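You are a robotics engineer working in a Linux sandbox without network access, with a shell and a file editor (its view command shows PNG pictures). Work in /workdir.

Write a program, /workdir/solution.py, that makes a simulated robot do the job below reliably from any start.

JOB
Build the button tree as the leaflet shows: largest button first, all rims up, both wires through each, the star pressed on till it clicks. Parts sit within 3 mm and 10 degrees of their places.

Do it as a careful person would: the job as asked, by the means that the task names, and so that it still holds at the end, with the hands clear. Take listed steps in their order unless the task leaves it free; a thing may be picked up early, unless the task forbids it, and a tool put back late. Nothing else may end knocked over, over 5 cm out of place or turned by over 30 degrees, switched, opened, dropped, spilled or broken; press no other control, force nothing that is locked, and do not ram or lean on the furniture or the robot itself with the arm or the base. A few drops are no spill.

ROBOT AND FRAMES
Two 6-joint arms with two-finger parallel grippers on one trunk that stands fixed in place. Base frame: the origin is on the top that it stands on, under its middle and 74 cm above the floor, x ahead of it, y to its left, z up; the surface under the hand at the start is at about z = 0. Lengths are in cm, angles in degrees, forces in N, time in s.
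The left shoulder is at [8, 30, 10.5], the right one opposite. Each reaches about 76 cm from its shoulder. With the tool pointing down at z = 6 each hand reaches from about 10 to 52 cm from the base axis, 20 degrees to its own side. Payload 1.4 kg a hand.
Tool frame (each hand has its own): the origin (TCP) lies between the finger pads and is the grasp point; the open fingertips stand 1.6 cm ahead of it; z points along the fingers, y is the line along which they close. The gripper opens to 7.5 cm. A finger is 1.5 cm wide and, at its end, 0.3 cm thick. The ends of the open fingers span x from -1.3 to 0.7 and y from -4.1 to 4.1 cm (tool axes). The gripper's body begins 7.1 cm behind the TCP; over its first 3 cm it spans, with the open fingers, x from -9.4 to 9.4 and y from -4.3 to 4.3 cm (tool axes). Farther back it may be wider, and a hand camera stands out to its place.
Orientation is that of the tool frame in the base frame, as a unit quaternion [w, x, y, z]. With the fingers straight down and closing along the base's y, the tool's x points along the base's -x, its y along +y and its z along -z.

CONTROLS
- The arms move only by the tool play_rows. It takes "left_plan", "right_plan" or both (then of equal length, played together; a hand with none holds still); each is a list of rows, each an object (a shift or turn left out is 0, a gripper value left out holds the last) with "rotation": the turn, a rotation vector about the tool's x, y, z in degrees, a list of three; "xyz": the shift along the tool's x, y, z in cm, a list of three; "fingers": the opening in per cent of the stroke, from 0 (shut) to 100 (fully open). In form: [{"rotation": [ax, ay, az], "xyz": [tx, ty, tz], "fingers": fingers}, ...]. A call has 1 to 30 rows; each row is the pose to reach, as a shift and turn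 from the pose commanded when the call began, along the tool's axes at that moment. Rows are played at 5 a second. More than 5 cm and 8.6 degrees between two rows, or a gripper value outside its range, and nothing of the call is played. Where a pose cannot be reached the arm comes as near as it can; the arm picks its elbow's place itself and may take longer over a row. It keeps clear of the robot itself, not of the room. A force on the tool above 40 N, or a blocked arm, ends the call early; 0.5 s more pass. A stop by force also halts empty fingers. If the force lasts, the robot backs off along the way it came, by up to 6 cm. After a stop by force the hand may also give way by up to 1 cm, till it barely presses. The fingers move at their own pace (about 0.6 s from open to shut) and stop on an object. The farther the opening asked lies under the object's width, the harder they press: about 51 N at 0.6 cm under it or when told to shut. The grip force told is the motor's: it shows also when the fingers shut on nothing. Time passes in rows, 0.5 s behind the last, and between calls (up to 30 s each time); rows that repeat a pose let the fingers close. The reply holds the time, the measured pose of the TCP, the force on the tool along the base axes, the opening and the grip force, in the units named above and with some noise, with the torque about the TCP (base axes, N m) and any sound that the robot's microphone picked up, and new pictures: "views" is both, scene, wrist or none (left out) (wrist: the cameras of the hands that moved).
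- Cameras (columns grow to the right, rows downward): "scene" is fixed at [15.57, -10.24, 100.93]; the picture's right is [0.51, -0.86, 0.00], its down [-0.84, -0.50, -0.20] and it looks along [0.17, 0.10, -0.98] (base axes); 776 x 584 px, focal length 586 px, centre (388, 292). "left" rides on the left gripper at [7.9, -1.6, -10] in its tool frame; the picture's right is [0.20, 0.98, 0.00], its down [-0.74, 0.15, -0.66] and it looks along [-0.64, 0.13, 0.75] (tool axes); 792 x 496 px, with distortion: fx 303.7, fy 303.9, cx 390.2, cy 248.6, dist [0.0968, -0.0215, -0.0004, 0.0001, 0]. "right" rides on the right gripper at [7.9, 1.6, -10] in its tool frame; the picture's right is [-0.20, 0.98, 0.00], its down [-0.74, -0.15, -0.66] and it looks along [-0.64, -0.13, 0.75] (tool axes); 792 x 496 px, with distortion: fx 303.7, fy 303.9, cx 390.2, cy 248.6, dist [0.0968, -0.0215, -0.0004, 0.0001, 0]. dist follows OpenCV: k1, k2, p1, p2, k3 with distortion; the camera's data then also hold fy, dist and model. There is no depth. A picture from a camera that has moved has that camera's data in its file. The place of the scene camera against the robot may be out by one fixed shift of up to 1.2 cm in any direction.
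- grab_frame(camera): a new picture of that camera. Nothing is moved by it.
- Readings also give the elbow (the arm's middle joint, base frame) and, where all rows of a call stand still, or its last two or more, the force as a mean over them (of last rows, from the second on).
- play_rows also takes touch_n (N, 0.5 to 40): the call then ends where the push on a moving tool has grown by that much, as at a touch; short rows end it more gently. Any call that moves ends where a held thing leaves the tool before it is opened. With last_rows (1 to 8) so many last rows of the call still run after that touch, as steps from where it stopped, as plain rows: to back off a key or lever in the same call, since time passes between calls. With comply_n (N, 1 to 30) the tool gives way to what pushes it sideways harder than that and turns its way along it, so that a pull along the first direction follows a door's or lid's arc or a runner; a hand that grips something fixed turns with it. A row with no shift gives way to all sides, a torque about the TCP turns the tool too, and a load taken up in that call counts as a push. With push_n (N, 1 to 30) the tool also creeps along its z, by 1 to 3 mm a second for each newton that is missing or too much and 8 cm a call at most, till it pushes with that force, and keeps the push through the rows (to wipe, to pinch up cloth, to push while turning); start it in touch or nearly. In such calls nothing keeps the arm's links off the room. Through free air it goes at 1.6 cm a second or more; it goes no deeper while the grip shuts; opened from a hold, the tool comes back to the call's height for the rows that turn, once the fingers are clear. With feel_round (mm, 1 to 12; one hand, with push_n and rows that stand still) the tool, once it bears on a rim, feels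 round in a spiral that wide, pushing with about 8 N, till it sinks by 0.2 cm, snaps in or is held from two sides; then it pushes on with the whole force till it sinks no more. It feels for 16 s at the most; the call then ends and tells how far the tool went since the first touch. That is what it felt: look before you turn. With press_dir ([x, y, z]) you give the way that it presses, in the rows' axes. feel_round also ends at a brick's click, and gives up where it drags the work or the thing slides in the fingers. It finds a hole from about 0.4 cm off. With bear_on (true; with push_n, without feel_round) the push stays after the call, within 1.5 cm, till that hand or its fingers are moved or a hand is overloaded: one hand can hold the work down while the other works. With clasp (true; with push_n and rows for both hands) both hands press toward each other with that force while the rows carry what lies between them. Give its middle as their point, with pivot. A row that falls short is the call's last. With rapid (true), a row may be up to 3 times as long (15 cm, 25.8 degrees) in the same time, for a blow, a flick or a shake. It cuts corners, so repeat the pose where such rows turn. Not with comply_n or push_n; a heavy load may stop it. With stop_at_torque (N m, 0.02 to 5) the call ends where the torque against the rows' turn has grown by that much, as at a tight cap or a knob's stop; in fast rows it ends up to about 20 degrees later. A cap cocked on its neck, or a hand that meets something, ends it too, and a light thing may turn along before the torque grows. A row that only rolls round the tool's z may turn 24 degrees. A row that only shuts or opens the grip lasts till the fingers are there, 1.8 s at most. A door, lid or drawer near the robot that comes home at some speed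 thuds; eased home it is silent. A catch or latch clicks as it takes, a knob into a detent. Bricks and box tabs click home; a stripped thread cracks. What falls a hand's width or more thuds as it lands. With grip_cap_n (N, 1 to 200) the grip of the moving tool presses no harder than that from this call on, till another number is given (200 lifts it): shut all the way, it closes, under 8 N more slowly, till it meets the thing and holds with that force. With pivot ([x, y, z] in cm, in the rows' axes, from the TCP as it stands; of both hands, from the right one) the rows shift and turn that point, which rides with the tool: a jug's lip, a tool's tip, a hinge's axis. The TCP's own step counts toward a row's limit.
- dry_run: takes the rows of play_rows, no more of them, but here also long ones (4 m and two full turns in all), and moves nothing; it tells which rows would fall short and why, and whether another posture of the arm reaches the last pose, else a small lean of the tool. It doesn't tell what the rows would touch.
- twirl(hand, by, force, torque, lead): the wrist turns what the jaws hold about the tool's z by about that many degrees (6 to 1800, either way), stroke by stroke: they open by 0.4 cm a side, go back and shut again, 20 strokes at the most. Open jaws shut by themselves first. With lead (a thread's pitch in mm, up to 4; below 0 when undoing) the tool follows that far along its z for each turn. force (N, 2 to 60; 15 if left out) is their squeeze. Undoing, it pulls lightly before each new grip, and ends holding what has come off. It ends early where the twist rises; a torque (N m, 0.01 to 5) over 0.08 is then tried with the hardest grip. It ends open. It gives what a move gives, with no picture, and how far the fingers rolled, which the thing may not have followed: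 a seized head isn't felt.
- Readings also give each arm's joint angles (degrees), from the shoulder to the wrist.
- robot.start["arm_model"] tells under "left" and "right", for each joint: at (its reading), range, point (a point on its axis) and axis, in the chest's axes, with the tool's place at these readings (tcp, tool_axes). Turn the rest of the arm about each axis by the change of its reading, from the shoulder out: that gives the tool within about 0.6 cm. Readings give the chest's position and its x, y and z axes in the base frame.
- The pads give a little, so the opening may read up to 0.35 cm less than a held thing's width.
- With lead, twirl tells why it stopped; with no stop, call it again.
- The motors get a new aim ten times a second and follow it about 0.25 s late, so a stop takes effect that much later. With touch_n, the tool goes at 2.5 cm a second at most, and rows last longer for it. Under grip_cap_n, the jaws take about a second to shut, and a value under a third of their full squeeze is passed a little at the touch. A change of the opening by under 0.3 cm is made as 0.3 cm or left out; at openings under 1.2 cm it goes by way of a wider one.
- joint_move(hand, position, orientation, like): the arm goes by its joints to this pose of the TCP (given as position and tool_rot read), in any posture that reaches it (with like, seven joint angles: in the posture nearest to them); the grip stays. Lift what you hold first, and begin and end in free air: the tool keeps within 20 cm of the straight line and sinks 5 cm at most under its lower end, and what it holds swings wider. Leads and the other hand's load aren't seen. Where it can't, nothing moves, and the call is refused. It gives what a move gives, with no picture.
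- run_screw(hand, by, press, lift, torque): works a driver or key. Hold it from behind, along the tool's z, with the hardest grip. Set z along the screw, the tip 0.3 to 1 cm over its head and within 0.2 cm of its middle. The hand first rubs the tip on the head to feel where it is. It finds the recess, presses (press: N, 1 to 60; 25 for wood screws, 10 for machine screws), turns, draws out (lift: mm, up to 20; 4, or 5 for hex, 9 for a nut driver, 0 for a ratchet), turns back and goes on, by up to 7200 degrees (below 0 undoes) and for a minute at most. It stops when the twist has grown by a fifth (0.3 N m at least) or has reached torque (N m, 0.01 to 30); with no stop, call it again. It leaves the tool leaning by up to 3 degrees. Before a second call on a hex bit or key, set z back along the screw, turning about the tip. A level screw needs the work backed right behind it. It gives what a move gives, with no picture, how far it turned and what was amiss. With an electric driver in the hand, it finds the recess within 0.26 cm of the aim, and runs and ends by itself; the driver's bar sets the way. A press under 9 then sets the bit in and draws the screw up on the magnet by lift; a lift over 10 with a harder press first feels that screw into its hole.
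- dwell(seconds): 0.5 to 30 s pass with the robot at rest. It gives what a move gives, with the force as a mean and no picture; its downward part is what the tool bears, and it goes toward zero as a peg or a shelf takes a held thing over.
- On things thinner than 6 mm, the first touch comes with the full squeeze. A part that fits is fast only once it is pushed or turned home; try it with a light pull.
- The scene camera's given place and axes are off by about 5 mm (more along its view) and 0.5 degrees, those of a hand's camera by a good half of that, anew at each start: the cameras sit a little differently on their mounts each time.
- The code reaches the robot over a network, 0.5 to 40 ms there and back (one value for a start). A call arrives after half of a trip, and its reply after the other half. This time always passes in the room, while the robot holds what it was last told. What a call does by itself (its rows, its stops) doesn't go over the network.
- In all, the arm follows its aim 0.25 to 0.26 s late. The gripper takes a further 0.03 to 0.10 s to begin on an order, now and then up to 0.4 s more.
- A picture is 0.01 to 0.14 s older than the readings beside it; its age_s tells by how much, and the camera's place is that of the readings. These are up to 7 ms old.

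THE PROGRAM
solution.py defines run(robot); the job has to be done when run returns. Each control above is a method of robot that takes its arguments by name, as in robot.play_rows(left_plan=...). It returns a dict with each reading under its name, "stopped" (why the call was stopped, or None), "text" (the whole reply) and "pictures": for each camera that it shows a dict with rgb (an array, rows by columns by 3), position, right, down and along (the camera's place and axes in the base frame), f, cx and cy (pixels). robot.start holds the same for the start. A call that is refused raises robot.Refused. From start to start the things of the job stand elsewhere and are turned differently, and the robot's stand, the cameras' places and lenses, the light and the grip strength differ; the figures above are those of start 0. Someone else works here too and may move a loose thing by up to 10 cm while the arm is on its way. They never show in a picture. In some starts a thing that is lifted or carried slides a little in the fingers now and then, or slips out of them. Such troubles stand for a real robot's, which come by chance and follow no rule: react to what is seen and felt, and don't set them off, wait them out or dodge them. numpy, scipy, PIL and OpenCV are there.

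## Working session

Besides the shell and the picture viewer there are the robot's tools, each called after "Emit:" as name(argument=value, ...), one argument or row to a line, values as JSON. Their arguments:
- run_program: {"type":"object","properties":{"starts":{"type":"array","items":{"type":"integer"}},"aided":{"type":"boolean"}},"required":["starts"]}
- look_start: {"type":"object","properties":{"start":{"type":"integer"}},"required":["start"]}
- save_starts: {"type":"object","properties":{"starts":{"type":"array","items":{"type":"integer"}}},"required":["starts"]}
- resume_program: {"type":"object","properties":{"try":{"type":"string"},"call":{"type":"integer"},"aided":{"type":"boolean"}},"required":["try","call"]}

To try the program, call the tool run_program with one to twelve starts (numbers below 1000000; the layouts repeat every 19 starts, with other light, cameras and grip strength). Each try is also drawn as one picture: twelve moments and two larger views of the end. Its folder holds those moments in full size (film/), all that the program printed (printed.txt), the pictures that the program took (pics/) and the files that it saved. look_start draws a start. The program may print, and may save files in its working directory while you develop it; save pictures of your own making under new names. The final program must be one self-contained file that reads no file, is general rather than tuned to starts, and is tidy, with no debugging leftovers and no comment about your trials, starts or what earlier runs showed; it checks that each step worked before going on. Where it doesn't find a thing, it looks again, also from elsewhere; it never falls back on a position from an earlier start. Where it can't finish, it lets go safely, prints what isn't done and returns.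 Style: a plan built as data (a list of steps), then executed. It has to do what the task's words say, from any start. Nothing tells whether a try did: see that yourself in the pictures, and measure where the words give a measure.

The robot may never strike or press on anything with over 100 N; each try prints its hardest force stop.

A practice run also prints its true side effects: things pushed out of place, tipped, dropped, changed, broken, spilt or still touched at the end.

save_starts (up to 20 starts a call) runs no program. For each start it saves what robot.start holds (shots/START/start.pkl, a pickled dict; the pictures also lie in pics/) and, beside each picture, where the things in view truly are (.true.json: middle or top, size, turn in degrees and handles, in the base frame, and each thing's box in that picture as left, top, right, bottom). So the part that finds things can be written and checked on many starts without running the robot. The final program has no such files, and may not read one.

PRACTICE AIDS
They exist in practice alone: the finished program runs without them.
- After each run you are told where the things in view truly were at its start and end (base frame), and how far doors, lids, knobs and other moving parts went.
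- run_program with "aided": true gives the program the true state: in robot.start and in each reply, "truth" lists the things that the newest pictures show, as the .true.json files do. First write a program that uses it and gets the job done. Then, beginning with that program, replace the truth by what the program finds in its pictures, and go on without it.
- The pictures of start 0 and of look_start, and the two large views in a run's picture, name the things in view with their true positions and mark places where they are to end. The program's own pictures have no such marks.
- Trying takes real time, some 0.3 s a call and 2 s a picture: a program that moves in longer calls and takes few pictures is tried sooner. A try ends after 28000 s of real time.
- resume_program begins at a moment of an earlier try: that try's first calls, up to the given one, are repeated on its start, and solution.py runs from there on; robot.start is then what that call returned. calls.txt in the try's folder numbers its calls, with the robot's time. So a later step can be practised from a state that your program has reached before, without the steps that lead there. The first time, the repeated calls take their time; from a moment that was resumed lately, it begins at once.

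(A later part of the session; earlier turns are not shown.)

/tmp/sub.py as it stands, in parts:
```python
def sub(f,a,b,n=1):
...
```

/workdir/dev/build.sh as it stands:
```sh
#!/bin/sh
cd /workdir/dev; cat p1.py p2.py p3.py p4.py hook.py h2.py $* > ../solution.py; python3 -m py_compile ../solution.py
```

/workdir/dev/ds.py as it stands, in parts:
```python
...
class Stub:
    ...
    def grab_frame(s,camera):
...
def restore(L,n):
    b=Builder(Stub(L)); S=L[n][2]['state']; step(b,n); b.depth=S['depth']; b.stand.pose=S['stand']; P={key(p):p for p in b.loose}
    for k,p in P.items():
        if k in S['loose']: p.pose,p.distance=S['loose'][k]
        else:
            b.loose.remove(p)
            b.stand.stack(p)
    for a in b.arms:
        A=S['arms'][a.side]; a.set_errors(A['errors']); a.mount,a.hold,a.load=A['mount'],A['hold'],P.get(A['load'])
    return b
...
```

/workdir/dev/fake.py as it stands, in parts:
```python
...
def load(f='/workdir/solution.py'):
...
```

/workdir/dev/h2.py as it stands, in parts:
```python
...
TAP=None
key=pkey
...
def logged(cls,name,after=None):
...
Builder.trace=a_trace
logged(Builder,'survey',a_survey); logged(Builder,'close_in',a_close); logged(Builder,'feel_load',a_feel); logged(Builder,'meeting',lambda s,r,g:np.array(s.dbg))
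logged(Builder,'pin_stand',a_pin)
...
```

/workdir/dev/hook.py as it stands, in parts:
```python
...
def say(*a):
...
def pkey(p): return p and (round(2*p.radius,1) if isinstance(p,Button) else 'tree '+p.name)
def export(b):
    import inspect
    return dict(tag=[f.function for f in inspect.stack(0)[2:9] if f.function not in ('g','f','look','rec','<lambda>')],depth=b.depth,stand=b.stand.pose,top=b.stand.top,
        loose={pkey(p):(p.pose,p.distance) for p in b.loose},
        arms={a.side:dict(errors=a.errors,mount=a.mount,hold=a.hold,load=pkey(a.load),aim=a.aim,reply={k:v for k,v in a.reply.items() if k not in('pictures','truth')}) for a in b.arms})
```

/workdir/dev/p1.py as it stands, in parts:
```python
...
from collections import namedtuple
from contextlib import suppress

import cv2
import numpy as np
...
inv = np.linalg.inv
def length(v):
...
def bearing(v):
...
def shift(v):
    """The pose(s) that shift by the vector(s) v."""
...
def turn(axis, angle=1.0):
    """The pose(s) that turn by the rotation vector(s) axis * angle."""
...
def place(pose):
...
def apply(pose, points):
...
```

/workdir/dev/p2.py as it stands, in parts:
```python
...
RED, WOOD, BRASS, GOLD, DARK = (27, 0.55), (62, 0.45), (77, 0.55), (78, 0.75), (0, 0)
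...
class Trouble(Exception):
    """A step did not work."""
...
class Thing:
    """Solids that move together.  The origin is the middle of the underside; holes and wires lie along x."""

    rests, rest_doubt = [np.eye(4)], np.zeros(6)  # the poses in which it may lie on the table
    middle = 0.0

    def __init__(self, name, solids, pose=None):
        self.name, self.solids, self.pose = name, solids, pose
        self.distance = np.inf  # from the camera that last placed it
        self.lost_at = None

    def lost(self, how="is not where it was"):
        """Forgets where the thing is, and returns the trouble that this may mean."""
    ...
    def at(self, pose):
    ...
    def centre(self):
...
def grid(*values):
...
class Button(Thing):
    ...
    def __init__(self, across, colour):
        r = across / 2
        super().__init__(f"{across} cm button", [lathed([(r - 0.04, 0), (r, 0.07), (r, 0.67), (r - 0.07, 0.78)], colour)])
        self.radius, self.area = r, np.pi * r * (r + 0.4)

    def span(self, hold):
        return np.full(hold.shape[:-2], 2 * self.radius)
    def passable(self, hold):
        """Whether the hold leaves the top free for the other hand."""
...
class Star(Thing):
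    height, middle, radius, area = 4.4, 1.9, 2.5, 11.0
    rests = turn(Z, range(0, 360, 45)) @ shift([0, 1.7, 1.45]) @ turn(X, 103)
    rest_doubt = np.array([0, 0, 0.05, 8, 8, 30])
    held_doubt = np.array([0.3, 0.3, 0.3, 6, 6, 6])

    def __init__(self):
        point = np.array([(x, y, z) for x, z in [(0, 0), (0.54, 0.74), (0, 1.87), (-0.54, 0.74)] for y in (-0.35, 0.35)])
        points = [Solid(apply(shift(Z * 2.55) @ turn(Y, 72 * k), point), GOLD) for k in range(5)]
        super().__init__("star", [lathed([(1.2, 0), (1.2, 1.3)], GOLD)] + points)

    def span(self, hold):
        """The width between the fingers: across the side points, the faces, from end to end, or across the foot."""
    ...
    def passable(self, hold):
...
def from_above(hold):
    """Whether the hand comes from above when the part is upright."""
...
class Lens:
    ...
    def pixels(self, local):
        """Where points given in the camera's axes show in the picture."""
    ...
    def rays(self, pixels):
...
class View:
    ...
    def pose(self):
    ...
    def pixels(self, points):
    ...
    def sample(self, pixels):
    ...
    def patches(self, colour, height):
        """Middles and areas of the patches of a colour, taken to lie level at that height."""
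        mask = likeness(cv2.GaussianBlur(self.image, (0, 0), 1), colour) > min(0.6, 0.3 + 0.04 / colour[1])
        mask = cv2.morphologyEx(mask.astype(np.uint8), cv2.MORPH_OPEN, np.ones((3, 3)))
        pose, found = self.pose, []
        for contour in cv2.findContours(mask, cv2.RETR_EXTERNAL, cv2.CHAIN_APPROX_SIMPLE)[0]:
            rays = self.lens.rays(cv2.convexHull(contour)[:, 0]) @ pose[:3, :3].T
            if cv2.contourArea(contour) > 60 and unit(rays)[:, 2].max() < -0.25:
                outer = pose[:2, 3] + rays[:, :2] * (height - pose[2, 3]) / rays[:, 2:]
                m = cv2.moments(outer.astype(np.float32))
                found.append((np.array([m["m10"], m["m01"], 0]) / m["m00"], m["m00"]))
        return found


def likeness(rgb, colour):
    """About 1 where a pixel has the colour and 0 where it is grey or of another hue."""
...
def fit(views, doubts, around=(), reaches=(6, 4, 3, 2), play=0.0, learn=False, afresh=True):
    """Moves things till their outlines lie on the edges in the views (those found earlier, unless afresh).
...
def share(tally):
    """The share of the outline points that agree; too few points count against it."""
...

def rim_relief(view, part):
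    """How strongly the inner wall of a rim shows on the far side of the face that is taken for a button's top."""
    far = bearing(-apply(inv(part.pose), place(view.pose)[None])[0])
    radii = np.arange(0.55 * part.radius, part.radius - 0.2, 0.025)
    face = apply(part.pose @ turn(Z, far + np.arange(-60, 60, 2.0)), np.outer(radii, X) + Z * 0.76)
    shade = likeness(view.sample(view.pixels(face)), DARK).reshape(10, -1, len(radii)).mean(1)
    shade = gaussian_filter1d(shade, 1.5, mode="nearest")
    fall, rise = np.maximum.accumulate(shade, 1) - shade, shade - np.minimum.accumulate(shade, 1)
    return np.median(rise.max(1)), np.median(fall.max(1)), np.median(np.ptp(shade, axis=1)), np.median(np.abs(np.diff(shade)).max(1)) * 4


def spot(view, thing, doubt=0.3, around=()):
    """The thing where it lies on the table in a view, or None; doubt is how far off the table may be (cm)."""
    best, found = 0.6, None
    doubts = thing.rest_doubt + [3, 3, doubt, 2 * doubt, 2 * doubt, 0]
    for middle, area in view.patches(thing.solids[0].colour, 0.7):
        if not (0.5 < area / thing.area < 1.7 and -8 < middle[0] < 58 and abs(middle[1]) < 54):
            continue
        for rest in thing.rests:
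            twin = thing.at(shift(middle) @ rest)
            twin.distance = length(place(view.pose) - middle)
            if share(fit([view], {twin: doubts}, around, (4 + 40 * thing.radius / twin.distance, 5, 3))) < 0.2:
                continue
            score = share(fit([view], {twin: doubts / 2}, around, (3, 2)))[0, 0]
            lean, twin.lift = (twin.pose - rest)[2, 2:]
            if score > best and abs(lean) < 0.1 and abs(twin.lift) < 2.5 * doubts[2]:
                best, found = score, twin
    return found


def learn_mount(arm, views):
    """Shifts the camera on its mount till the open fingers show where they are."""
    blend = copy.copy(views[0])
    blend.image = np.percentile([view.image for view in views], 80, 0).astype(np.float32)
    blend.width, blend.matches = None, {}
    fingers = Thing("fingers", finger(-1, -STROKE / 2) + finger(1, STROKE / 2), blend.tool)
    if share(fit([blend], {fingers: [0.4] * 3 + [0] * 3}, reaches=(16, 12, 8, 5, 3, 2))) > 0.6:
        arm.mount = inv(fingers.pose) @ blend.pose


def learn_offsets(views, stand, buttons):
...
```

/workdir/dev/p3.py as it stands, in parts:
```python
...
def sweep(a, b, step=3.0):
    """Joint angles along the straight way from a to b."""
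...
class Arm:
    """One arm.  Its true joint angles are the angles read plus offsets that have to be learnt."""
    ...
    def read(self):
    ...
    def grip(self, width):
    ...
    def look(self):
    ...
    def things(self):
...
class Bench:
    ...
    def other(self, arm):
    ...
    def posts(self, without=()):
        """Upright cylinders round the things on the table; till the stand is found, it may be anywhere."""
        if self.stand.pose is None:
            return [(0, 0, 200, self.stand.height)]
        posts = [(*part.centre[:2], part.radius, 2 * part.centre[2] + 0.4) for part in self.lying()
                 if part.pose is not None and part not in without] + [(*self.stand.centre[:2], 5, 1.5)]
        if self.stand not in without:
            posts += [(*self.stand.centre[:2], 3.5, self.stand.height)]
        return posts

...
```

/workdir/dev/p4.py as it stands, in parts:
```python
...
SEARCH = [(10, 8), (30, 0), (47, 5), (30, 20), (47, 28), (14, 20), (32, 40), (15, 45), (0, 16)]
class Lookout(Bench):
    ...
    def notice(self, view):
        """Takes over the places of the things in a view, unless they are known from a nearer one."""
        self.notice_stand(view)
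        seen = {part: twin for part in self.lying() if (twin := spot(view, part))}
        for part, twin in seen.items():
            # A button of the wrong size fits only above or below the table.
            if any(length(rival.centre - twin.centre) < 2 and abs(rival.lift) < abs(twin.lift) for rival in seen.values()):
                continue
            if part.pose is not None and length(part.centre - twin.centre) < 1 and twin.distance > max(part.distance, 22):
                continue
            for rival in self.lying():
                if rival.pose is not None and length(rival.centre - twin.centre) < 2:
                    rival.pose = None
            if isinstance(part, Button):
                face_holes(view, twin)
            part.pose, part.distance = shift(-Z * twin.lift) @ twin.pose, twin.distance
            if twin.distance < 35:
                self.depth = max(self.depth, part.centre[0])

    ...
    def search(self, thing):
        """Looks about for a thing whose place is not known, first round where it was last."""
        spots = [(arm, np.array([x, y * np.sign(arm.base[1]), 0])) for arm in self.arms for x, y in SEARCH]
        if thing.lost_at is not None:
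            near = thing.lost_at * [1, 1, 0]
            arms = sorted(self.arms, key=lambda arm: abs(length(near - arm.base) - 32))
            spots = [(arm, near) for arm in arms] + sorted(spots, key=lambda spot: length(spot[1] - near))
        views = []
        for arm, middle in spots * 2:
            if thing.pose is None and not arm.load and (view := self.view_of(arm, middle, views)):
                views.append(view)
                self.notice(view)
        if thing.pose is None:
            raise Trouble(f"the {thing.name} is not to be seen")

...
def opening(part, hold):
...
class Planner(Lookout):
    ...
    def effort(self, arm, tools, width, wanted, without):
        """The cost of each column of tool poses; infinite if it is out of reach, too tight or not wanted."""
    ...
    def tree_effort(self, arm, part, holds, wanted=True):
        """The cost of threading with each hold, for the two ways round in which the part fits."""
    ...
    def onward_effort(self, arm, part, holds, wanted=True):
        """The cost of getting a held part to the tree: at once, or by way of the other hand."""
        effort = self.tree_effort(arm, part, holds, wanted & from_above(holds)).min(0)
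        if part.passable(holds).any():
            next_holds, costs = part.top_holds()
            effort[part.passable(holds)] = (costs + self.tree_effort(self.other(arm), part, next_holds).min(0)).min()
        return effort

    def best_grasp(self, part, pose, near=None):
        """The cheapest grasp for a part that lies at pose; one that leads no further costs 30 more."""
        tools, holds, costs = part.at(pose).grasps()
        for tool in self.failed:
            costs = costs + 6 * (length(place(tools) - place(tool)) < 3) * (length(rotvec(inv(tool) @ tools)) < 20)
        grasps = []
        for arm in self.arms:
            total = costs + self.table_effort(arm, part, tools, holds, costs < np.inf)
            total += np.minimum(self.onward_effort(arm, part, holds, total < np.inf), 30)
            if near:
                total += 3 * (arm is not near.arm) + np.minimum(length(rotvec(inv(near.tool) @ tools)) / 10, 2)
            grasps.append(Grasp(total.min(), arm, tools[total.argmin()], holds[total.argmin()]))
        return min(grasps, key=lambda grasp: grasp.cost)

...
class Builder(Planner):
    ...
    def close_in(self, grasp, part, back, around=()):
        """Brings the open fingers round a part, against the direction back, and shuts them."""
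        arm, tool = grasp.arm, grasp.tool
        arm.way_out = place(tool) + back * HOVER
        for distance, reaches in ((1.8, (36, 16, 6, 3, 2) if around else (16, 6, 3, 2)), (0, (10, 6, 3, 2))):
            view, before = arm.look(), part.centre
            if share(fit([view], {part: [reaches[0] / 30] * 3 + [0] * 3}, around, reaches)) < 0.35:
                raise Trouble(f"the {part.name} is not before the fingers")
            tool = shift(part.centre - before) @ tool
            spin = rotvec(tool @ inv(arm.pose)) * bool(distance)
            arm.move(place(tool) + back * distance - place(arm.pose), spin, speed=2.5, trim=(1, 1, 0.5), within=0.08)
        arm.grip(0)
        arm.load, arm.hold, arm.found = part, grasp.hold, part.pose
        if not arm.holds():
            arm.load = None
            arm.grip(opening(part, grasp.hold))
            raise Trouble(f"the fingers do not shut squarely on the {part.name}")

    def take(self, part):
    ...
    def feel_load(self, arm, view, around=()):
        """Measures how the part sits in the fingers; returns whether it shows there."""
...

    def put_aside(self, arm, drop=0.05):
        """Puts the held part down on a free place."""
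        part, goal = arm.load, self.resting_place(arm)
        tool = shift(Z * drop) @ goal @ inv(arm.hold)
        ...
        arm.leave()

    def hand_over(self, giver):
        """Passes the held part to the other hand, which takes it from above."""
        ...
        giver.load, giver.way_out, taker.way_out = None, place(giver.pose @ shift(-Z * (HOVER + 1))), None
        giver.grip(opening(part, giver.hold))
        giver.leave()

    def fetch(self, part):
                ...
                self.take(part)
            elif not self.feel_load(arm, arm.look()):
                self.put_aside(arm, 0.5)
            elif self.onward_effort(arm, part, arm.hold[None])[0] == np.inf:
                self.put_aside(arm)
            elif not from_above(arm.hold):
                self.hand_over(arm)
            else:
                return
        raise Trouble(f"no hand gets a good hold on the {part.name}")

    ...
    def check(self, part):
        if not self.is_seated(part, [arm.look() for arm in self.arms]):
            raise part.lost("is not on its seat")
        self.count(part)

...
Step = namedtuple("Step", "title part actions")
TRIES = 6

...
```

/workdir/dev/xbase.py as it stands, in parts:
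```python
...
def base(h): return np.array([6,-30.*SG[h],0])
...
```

```bash
cd /workdir/dev; export OMP_NUM_THREADS=1; python3 - <<'E'
from sub import sub
s=open('p2.py').read()
a=s.index('def rim_relief'); b=s.index('def learn_mount')
s=s[:a]+'''def rim_relief(view, part):
    """How strongly the inner wall of a rim shows on the far side of the face that is taken for a button's top."""
    far = bearing(-apply(inv(part.pose), place(view.pose)[None])[0])
    radii = np.arange(0, part.radius - 0.25, 0.025)
    face = apply(part.pose @ turn(Z, far + np.arange(-80, 80, 2.0)), np.outer(radii, X) + Z * 0.76)
    shade = likeness(view.sample(view.pixels(face)), DARK).reshape(10, -1, len(radii)).mean(1)
    ridges = gaussian_filter1d(shade, 1.5, mode="nearest") - gaussian_filter1d(shade, 7, mode="nearest")
    return np.median(np.ptp(ridges[:, radii > 0.8 * part.radius - 0.3], axis=1))


def candidates(view, thing):
    """Places where the colours tell that the thing may lie; one that has fallen may touch another of its colour."""
    for outer in view.patches(thing.solids[0].colour, 0.7):
        m = cv2.moments(outer)
        if 0.5 < m["m00"] / thing.area < 1.7 + thing.fallen:
            yield m["m10"] / m["m00"], m["m01"] / m["m00"]
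        if thing.fallen and isinstance(thing, Button) and 1.2 < m["m00"] / thing.area and m["m00"] < 200:
            ticks = (np.arange(low, high, 0.7 * thing.radius) for low, high in zip(outer.min(0), outer.max(0)))
            yield from (xy for xy in zip(*grid(*ticks)) if cv2.pointPolygonTest(outer, xy, True) > thing.radius / 2)


def spot(view, thing, doubt=0.3, farthest=58):
    """The thing where it lies on the table in a view, or None; doubt is how far off the table may be (cm)."""
    best, found = 0.6, None
    doubts = thing.rest_doubt + [3, 3, doubt, 2 * doubt, 2 * doubt, 0] + thing.fallen * np.array([0, 0, 0.4, 10, 10, 0])
    middles = [np.array([x, y, 0]) for x, y in candidates(view, thing) if -8 < x < farthest and abs(y) < 56]
    for rest, middle in product(np.vstack([thing.rests, *[thing.odd_rests] * thing.fallen]), middles):
        twin = thing.at(shift(middle) @ rest)
        twin.distance = length(place(view.pose) - middle)
        if share(fit([view], {twin: doubts}, (), (4 + 40 * thing.radius / twin.distance, 5, 3))) < 0.2:
            continue
        score = share(fit([view], {twin: doubts / 2}, (), (3, 2)))[0, 0]
        lean, twin.lift = length(twin.pose[2, :3] - rest[2, :3]), (twin.centre - thing.at(rest).centre)[2]
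        twin.level = abs(twin.pose[2, 2] - rest[2, 2]) < 0.1 and lean < 0.1 + 0.3 * isinstance(thing, Star)
        twin.level &= abs(twin.lift) < 2.5 * doubt
        if score > best and (twin.level or thing.fallen and -0.4 < twin.lift < 2):
            best, found = score, twin
        if best > 0.85:
            break
    return found


'''+s[b:]
s=s.replace('''        """Middles and areas of the patches of a colour, taken to lie level at that height."""''','''        """The outlines of the patches of a colour, taken to lie level at that height."""''')
s=s.replace('''                outer = pose[:2, 3] + rays[:, :2] * (height - pose[2, 3]) / rays[:, 2:]
                m = cv2.moments(outer.astype(np.float32))
                found.append((np.array([m["m10"], m["m01"], 0]) / m["m00"], m["m00"]))
''','''                found.append(np.float32(pose[:2, 3] + rays[:, :2] * (height - pose[2, 3]) / rays[:, 2:]))
''')
s=s.replace('''    rests, rest_doubt = [np.eye(4)], np.zeros(6)  # the poses in which it may lie on the table
''','''    rests, rest_doubt = np.eye(4)[None], np.zeros(6)  # the poses in which it lies on the table
    odd_rests = np.empty((0, 4, 4))  # and those in which it may only land after a fall
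''')
s=s.replace('''        self.lost_at = None
''','''        self.lost_at, self.fallen = None, False
''')
s=s.replace('''    rest_doubt = np.array([0, 0, 0.05, 8, 8, 30])
''','''    odd_rests = np.vstack([turn(Z, range(0, 360, 45)) @ shift([-1.7, 0, 1.2]) @ turn(Y, 79), turn(Z, range(0, 180, 45)),
                           turn(Z, range(0, 360, 45)) @ shift([-0.7, 0, 3.57]) @ turn(Y, 144)])
    rest_doubt = np.array([0, 0, 0.05, 8, 8, 30])
''')
s=s.replace('''        self.radius, self.area = r, np.pi * r * (r + 0.4)
''','''        self.radius, self.area = r, np.pi * r * (r + 0.4)
        self.reliefs = [0.0, 0.035]  # how much of a rim shows on its upper face, and is thought to on the lower
''')
open('p2.py','w').write(s)
sub('p1.py','from contextlib import suppress\n','from contextlib import suppress\nfrom itertools import product\n')
sub('p3.py','''part not in without] + [(*self.stand.centre[:2], 5, 1.5)]
        if self.stand not in without:
            posts += [(*self.stand.centre[:2], 3.5, self.stand.height)]
''','''part not in without] + [(*self.stand.centre[:2], 5, 0.8)]
        if self.stand not in without:
            posts += [(*self.stand.centre[:2], 2.9, self.stand.top), (*self.stand.centre[:2], 2, self.stand.height)]
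''')
sub('p4.py','if (twin := spot(view, part))}','if (twin := spot(view, part, 0.3, self.depth + 9 if part.fallen else 58))}')
sub('p4.py','''            if any(length(rival.centre - twin.centre) < 2 and abs(rival.lift) < abs(twin.lift) for rival in seen.values()):
''','''            if any(length(rival.centre[:2] - twin.centre[:2]) < 0.8 + abs(rival.lift - twin.lift)
                   and abs(rival.lift) < abs(twin.lift) and rival.solids[0].colour[0] - twin.solids[0].colour[0] in range(-60, 60)
                   for rival in seen.values()):
''')
sub('p4.py','''                if rival.pose is not None and length(rival.centre - twin.centre) < 2:
''','''                if rival.pose is not None and twin.level and length(rival.centre - twin.centre) < 2:
''')
sub('p4.py','shift(-Z * twin.lift) @ twin.pose','shift(-Z * twin.lift * twin.level) @ twin.pose')
sub('p4.py','''            spots = [(arm, near) for arm in arms] + sorted(''','''            close = [near] + [self.stand.centre] * 2 * (thing.fallen and length(self.stand.centre - near) < 20)
            spots = [(arm, middle) for middle in close for arm in arms] + sorted(''')
sub('p4.py','''        spots = [(arm, np.array([x, y * np.sign(arm.base[1]), 0])) for arm in self.arms for x, y in SEARCH]''','''        spots = [(arm, np.array([x, y * np.sign(arm.base[1]), 0])) for x, y in SEARCH for arm in self.arms]''')
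sub('p4.py','''            effort[part.passable(holds)] = (costs + self.tree_effort(self.other(arm), part, next_holds).min(0)).min()
''','''            effort[part.passable(holds)] = (costs + self.tree_effort(self.other(arm), part, next_holds).min(0)).min(initial=20)
''')
sub('p4.py','''            elif self.onward_effort(arm, part, arm.hold[None])[0] == np.inf:
                self.put_aside(arm)
            elif not from_above(arm.hold):
                self.hand_over(arm)
            else:
''','''            elif part.passable(arm.hold):
                self.hand_over(arm)
            elif self.onward_effort(arm, part, arm.hold[None])[0] == np.inf:
                self.put_aside(arm)
            else:
''')
sub('p4.py','''            elif not self.feel_load(arm, arm.look()):
                self.put_aside(arm, 0.5)
''','''            elif not self.inspect(arm):
                part.fall()
                self.put_aside(arm, 0.5)
''')
sub('p4.py','''    def put_aside(''','''    def inspect(self, arm):
        """Measures how the part sits in the fingers and which way up it is; returns whether it shows there."""
        part, view = arm.load, arm.look()
        shows = self.feel_load(arm, view)
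        if shows and isinstance(part, Button) and from_above(arm.hold):
            part.reliefs[0] = rim_relief(view, part)
            if part.reliefs[0] < part.reliefs[1]:
                arm.hold, arm.found = arm.hold @ part.over, arm.found @ part.over
        return shows

    def put_aside(''')
sub('p4.py','''        giver.grip(opening(part, giver.hold))
''','''        part.reliefs = part.reliefs[::-1]
        giver.grip(opening(part, giver.hold))
''')
sub('p2.py','''        self.reliefs = [0.0, 0.035]  # how much of a rim shows on its upper face, and is thought to on the lower
''','')
sub('p2.py','''        self.lost_at, self.fallen = None, False
''','''        self.lost_at, self.fallen = None, False
        self.reliefs = [0.0, 0.035]  # how much of a rim shows on the upper face, and is expected to on the lower

    def fall(self):
        """Notes that the thing may now lie any way up, and on other things."""
        self.fallen, self.reliefs = True, [0.0, 0.06]
''')
sub('p4.py','''                    arm.load = None
                    part.lost()
''','''                    arm.load = None
                    part.fall()
                    part.lost()
''')
sub('p4.py','''            raise part.lost("is not on its seat")''','''            part.fall()
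            raise part.lost("is not on its seat")''')
sub('p4.py','''            arm.grip(opening(part, grasp.hold))
            raise Trouble(f"the fingers''','''            part.fallen = True
            arm.grip(opening(part, grasp.hold))
            raise Trouble(f"the fingers''')
sub('p4.py','costs = costs + 6 * (length','costs = costs + 12 * (length')
sub('p4.py','TRIES = 6','TRIES = 10')
sub('hook.py',"loose={pkey(p):(p.pose,p.distance) for p in b.loose},","loose={pkey(p):(p.pose,p.distance) for p in b.loose},more={pkey(p):(p.fallen,p.lost_at,list(p.reliefs)) for p in b.loose},")
sub('ds.py',"p.pose,p.distance=S['loose'][k]","p.pose,p.distance=S['loose'][k]; p.fallen,p.lost_at,p.reliefs=S.get('more',{}).get(k,(False,None,[0,.035]))")
sub('h2.py',"logged(Builder,'survey'","logged(Builder,'inspect',lambda s,r,a:f'relief {np.array(a.load.reliefs)*100} above {from_above(a.hold)}' if a.load.fallen or a.load.reliefs[0]<.08 and isinstance(a.load,Button) else None)\nlogged(Builder,'survey'")
E
cat > x_drop.py <<'E'

# practice only: opens the fingers now and then while a part is carried
DROP=np.random.default_rng(); _tv=Arm.travel; DROPS={}
def travel(s,way,width=None):
    p=s.load
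    if p and DROPS.get(p,0)<2 and DROP.random()<(.55 if isinstance(p,Button) else .35):
        DROPS[p]=DROPS.get(p,0)+1
        q=np.vstack([sweep(a,b,1) for a,b in zip([s.q]+way,way)]); k=min(len(q)-1,int(DROP.uniform(.15,1.15)*len(q)))
        _tv(s,list(q[:k:8])+[q[k]]); at=place(s.pose@s.hold); s.grip(min(7.5,s.width+1.2)); TAP.dwell(seconds=2)
        o=TAP.grab_frame(camera='scene'); seen=[t for t in o['truth'] if key(p) in(t['size'][0],t['name'])]; st=TAP.b.stand.centre
        say('DROP',p.name,'from',at,'stand',length((at-st)[:2]).round(1),'to',[(t['centre'],t['tilt'],'stand %.1f'%length((t['centre']-st)[:2])) for t in seen])
        raise Trouble('dropped')
    _tv(s,way,width)
Arm.travel=travel
E
./build.sh x_drop.py
```

```text
(no output)
```

Emit:
run_program(
  starts=[2,5,10,11],
  aided=true,
)

```text
start 2: the program ran to its end; ended at 79 s after 47 calls; force stops 0; side effects: none; picture: runs/018_start2/film.png
truly, at the start (base frame, cm): tree stand middle [39.3, 5.4, 6.4], turned -69.0 degrees; coat button middle [38.2, -18.9, 0.4], turned 150.0 degrees; coat button middle [33.0, -7.3, 0.4], turned 97.0 degrees; coat button middle [42.3, 28.2, 0.4], turned 29.0 degrees; coat button middle [23.2, -2.7, 0.4], turned 107.0 degrees; coat button middle [23.2, 24.7, 0.4], turned -167.0 degrees; coat button middle [45.7, -11.8, 0.4], turned 18.0 degrees; coat button middle [14.4, 11.0, 0.4], turned 90.0 degrees; tree star middle [12.8, -21.5, 0.9], turned -13.0 degrees; stock box middle [66.5, 34.5, 4.1], turned -90.0 degrees; stock box middle [66.5, -37.5, 4.1], turned -90.0 degrees; leaflet middle [62.4, -4.5, 13.3], turned -93.0 degrees; stock box middle [66.5, -57.5, 4.1], turned -90.0 degrees; gable panel middle [45.4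, 70.4, 4.4], turned -90.0 degrees
truly, at the end (base frame, cm): tree stand middle [39.3, 5.4, 6.4], turned -69.0 degrees; coat button middle [40.0, -12.6, 0.4], turned 143.0 degrees; coat button middle [33.0, -7.3, 0.4], turned 97.0 degrees; coat button middle [42.3, 28.2, 0.4], turned 29.0 degrees; coat button middle [23.2, -2.7, 0.4], turned 107.0 degrees; coat button middle [23.2, 24.7, 0.4], turned -167.0 degrees; coat button middle [45.7, -11.8, 0.4], turned 18.0 degrees; tree star middle [12.8, -21.5, 0.9], turned -13.0 degrees; leaflet middle [62.4, -4.5, 13.3], turned -93.0 degrees; stock box middle [66.5, 34.5, 4.1], turned -90.0 degrees; stock box middle [66.5, -37.5, 4.1], turned -90.0 degrees
thread the 5.8 cm button: dropped
EXC TypeError("can't multiply sequence by non-int of type 'numpy.bool'")

start 5: the program ran to its end; ended at 76 s after 39 calls; force stops 0; side effects: none; picture: runs/018_start5/film.png
truly, at the start (base frame, cm): tree stand middle [36.8, 12.1, 6.4], turned 87.0 degrees; coat button middle [36.9, -6.9, 0.4], turned 132.0 degrees; coat button middle [26.4, 19.4, 0.4], turned -155.0 degrees; coat button middle [38.7, 42.3, 0.4], turned 67.0 degrees; coat button middle [16.2, -1.4, 0.4], turned 163.0 degrees; coat button middle [15.9, 26.5, 0.4], turned 12.0 degrees; coat button middle [47.8, 5.1, 0.4], turned -153.0 degrees; coat button middle [41.1, 28.3, 0.4], turned -115.0 degrees; tree star middle [24.7, -19.2, 0.9], turned 127.0 degrees; stock box middle [66.5, -22.5, 4.1], turned -90.0 degrees; stock box middle [66.5, -42.5, 4.1], turned -90.0 degrees; leaflet middle [67.6, 15.2, 13.3], turned -91.0 degrees; stock box middle [66.5, 49.5, 4.1], turned -90.0 degrees
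truly, at the end (base frame, cm): tree stand middle [36.8, 12.1, 6.4], turned 87.0 degrees; coat button middle [41.0, 24.3, 0.8], turned 149.0 degrees; coat button middle [26.4, 19.4, 0.4], turned -155.0 degrees; coat button middle [38.7, 42.3, 0.4], turned 67.0 degrees; coat button middle [15.9, 26.5, 0.4], turned 12.0 degrees; coat button middle [47.8, 5.1, 0.4], turned -153.0 degrees; coat button middle [41.1, 28.3, 0.4], turned -113.0 degrees; tree star middle [24.7, -19.2, 0.9], turned 127.0 degrees; leaflet middle [67.6, 15.2, 13.3], turned -91.0 degrees; stock box middle [66.5, 49.5, 4.1], turned -90.0 degrees; stock box middle [66.5, -42.5, 4.1], turned -90.0 degrees; stock box middle [66.5, -22.5, 4.1], turned -90.0 degrees
thread the 5.8 cm button: dropped
EXC TypeError("can't multiply sequence by non-int of type 'numpy.bool'")

start 10: the program ran to its end; ended at 83 s after 46 calls; force stops 0; side effects: none; picture: runs/018_start10/film.png
truly, at the start (base frame, cm): tree stand middle [23.6, 7.7, 6.4], turned 3.0 degrees; coat button middle [40.8, -5.4, 0.4], turned -148.0 degrees; coat button middle [29.9, 21.2, 0.4], turned 171.0 degrees; coat button middle [39.8, 37.3, 0.4], turned 12.0 degrees; coat button middle [23.6, -5.5, 0.4], turned 11.0 degrees; coat button middle [21.6, 24.6, 0.4], turned -106.0 degrees; coat button middle [40.9, 9.1, 0.4], turned -74.0 degrees; coat button middle [33.0, 7.8, 0.4], turned -41.0 degrees; tree star middle [16.8, -13.4, 0.9], turned -148.0 degrees; stock box middle [66.5, -27.5, 4.1], turned -90.0 degrees; stock box middle [66.5, 44.5, 4.1], turned -90.0 degrees; leaflet middle [60.8, 5.0, 13.3], turned -79.0 degrees; stock box middle [66.5, -47.5, 4.1], turned -90.0 degrees
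truly, at the end (base frame, cm): tree stand middle [23.6, 7.7, 6.4], turned 3.0 degrees; coat button middle [41.1, -6.9, 0.4], turned -176.0 degrees; coat button middle [29.9, 21.2, 0.4], turned 171.0 degrees; coat button middle [39.8, 37.3, 0.4], turned 12.0 degrees; coat button middle [21.6, 24.6, 0.4], turned -106.0 degrees; coat button middle [40.9, 9.1, 0.4], turned -74.0 degrees; coat button middle [33.0, 7.8, 0.4], turned -41.0 degrees; leaflet middle [60.8, 5.0, 13.3], turned -79.0 degrees
thread the 5.8 cm button: dropped
EXC TypeError("can't multiply sequence by non-int of type 'numpy.bool'")

start 11: the program ran to its end; ended at 171 s after 85 calls; force stops 0; side effects: none; picture: runs/018_start11/film.png
truly, at the start (base frame, cm): tree stand middle [32.6, 10.9, 6.4], turned 144.0 degrees; coat button middle [25.7, -24.1, 0.4], turned 51.0 degrees; coat button middle [20.3, -12.8, 0.4], turned 160.0 degrees; coat button middle [17.0, 36.5, 0.4], turned -67.0 degrees; coat button middle [9.3, -3.4, 0.4], turned -59.0 degrees; coat button middle [16.1, 17.3, 0.4], turned -28.0 degrees; coat button middle [22.8, -2.6, 0.4], turned -76.0 degrees; coat button middle [35.1, -5.6, 0.4], turned -17.0 degrees; tree star middle [3.0, -16.1, 0.9], turned -178.0 degrees; stock box middle [56.5, -32.5, 4.1], turned -90.0 degrees; stock box middle [56.5, 39.5, 4.1], turned -90.0 degrees; leaflet middle [51.8, 2.8, 13.3], turned -91.0 degrees; stock box middle [56.5, -52.5, 4.1], turned -90.0 degrees
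truly, at the end (base frame, cm): tree stand middle [32.6, 10.9, 6.4], turned 144.0 degrees; coat button middle [30.3, -15.4, 0.4], turned 71.0 degrees; coat button middle [20.3, -12.8, 0.4], turned 160.0 degrees; coat button middle [17.0, 36.5, 0.4], turned -67.0 degrees; coat button middle [9.3, -3.4, 0.4], turned -59.0 degrees; coat button middle [35.1, -5.6, 0.4], turned -17.0 degrees; tree star middle [3.0, -16.1, 0.9], turned -178.0 degrees; leaflet middle [51.8, 2.8, 13.3], turned -91.0 degrees; stock box middle [56.5, 39.5, 4.1], turned -90.0 degrees; stock box middle [56.5, -32.5, 4.1], turned -90.0 degrees
thread the 5.8 cm button: the 5.8 cm button does not stay in sight
thread the 5.8 cm button: dropped
EXC TypeError("can't multiply sequence by non-int of type 'numpy.bool'")
```

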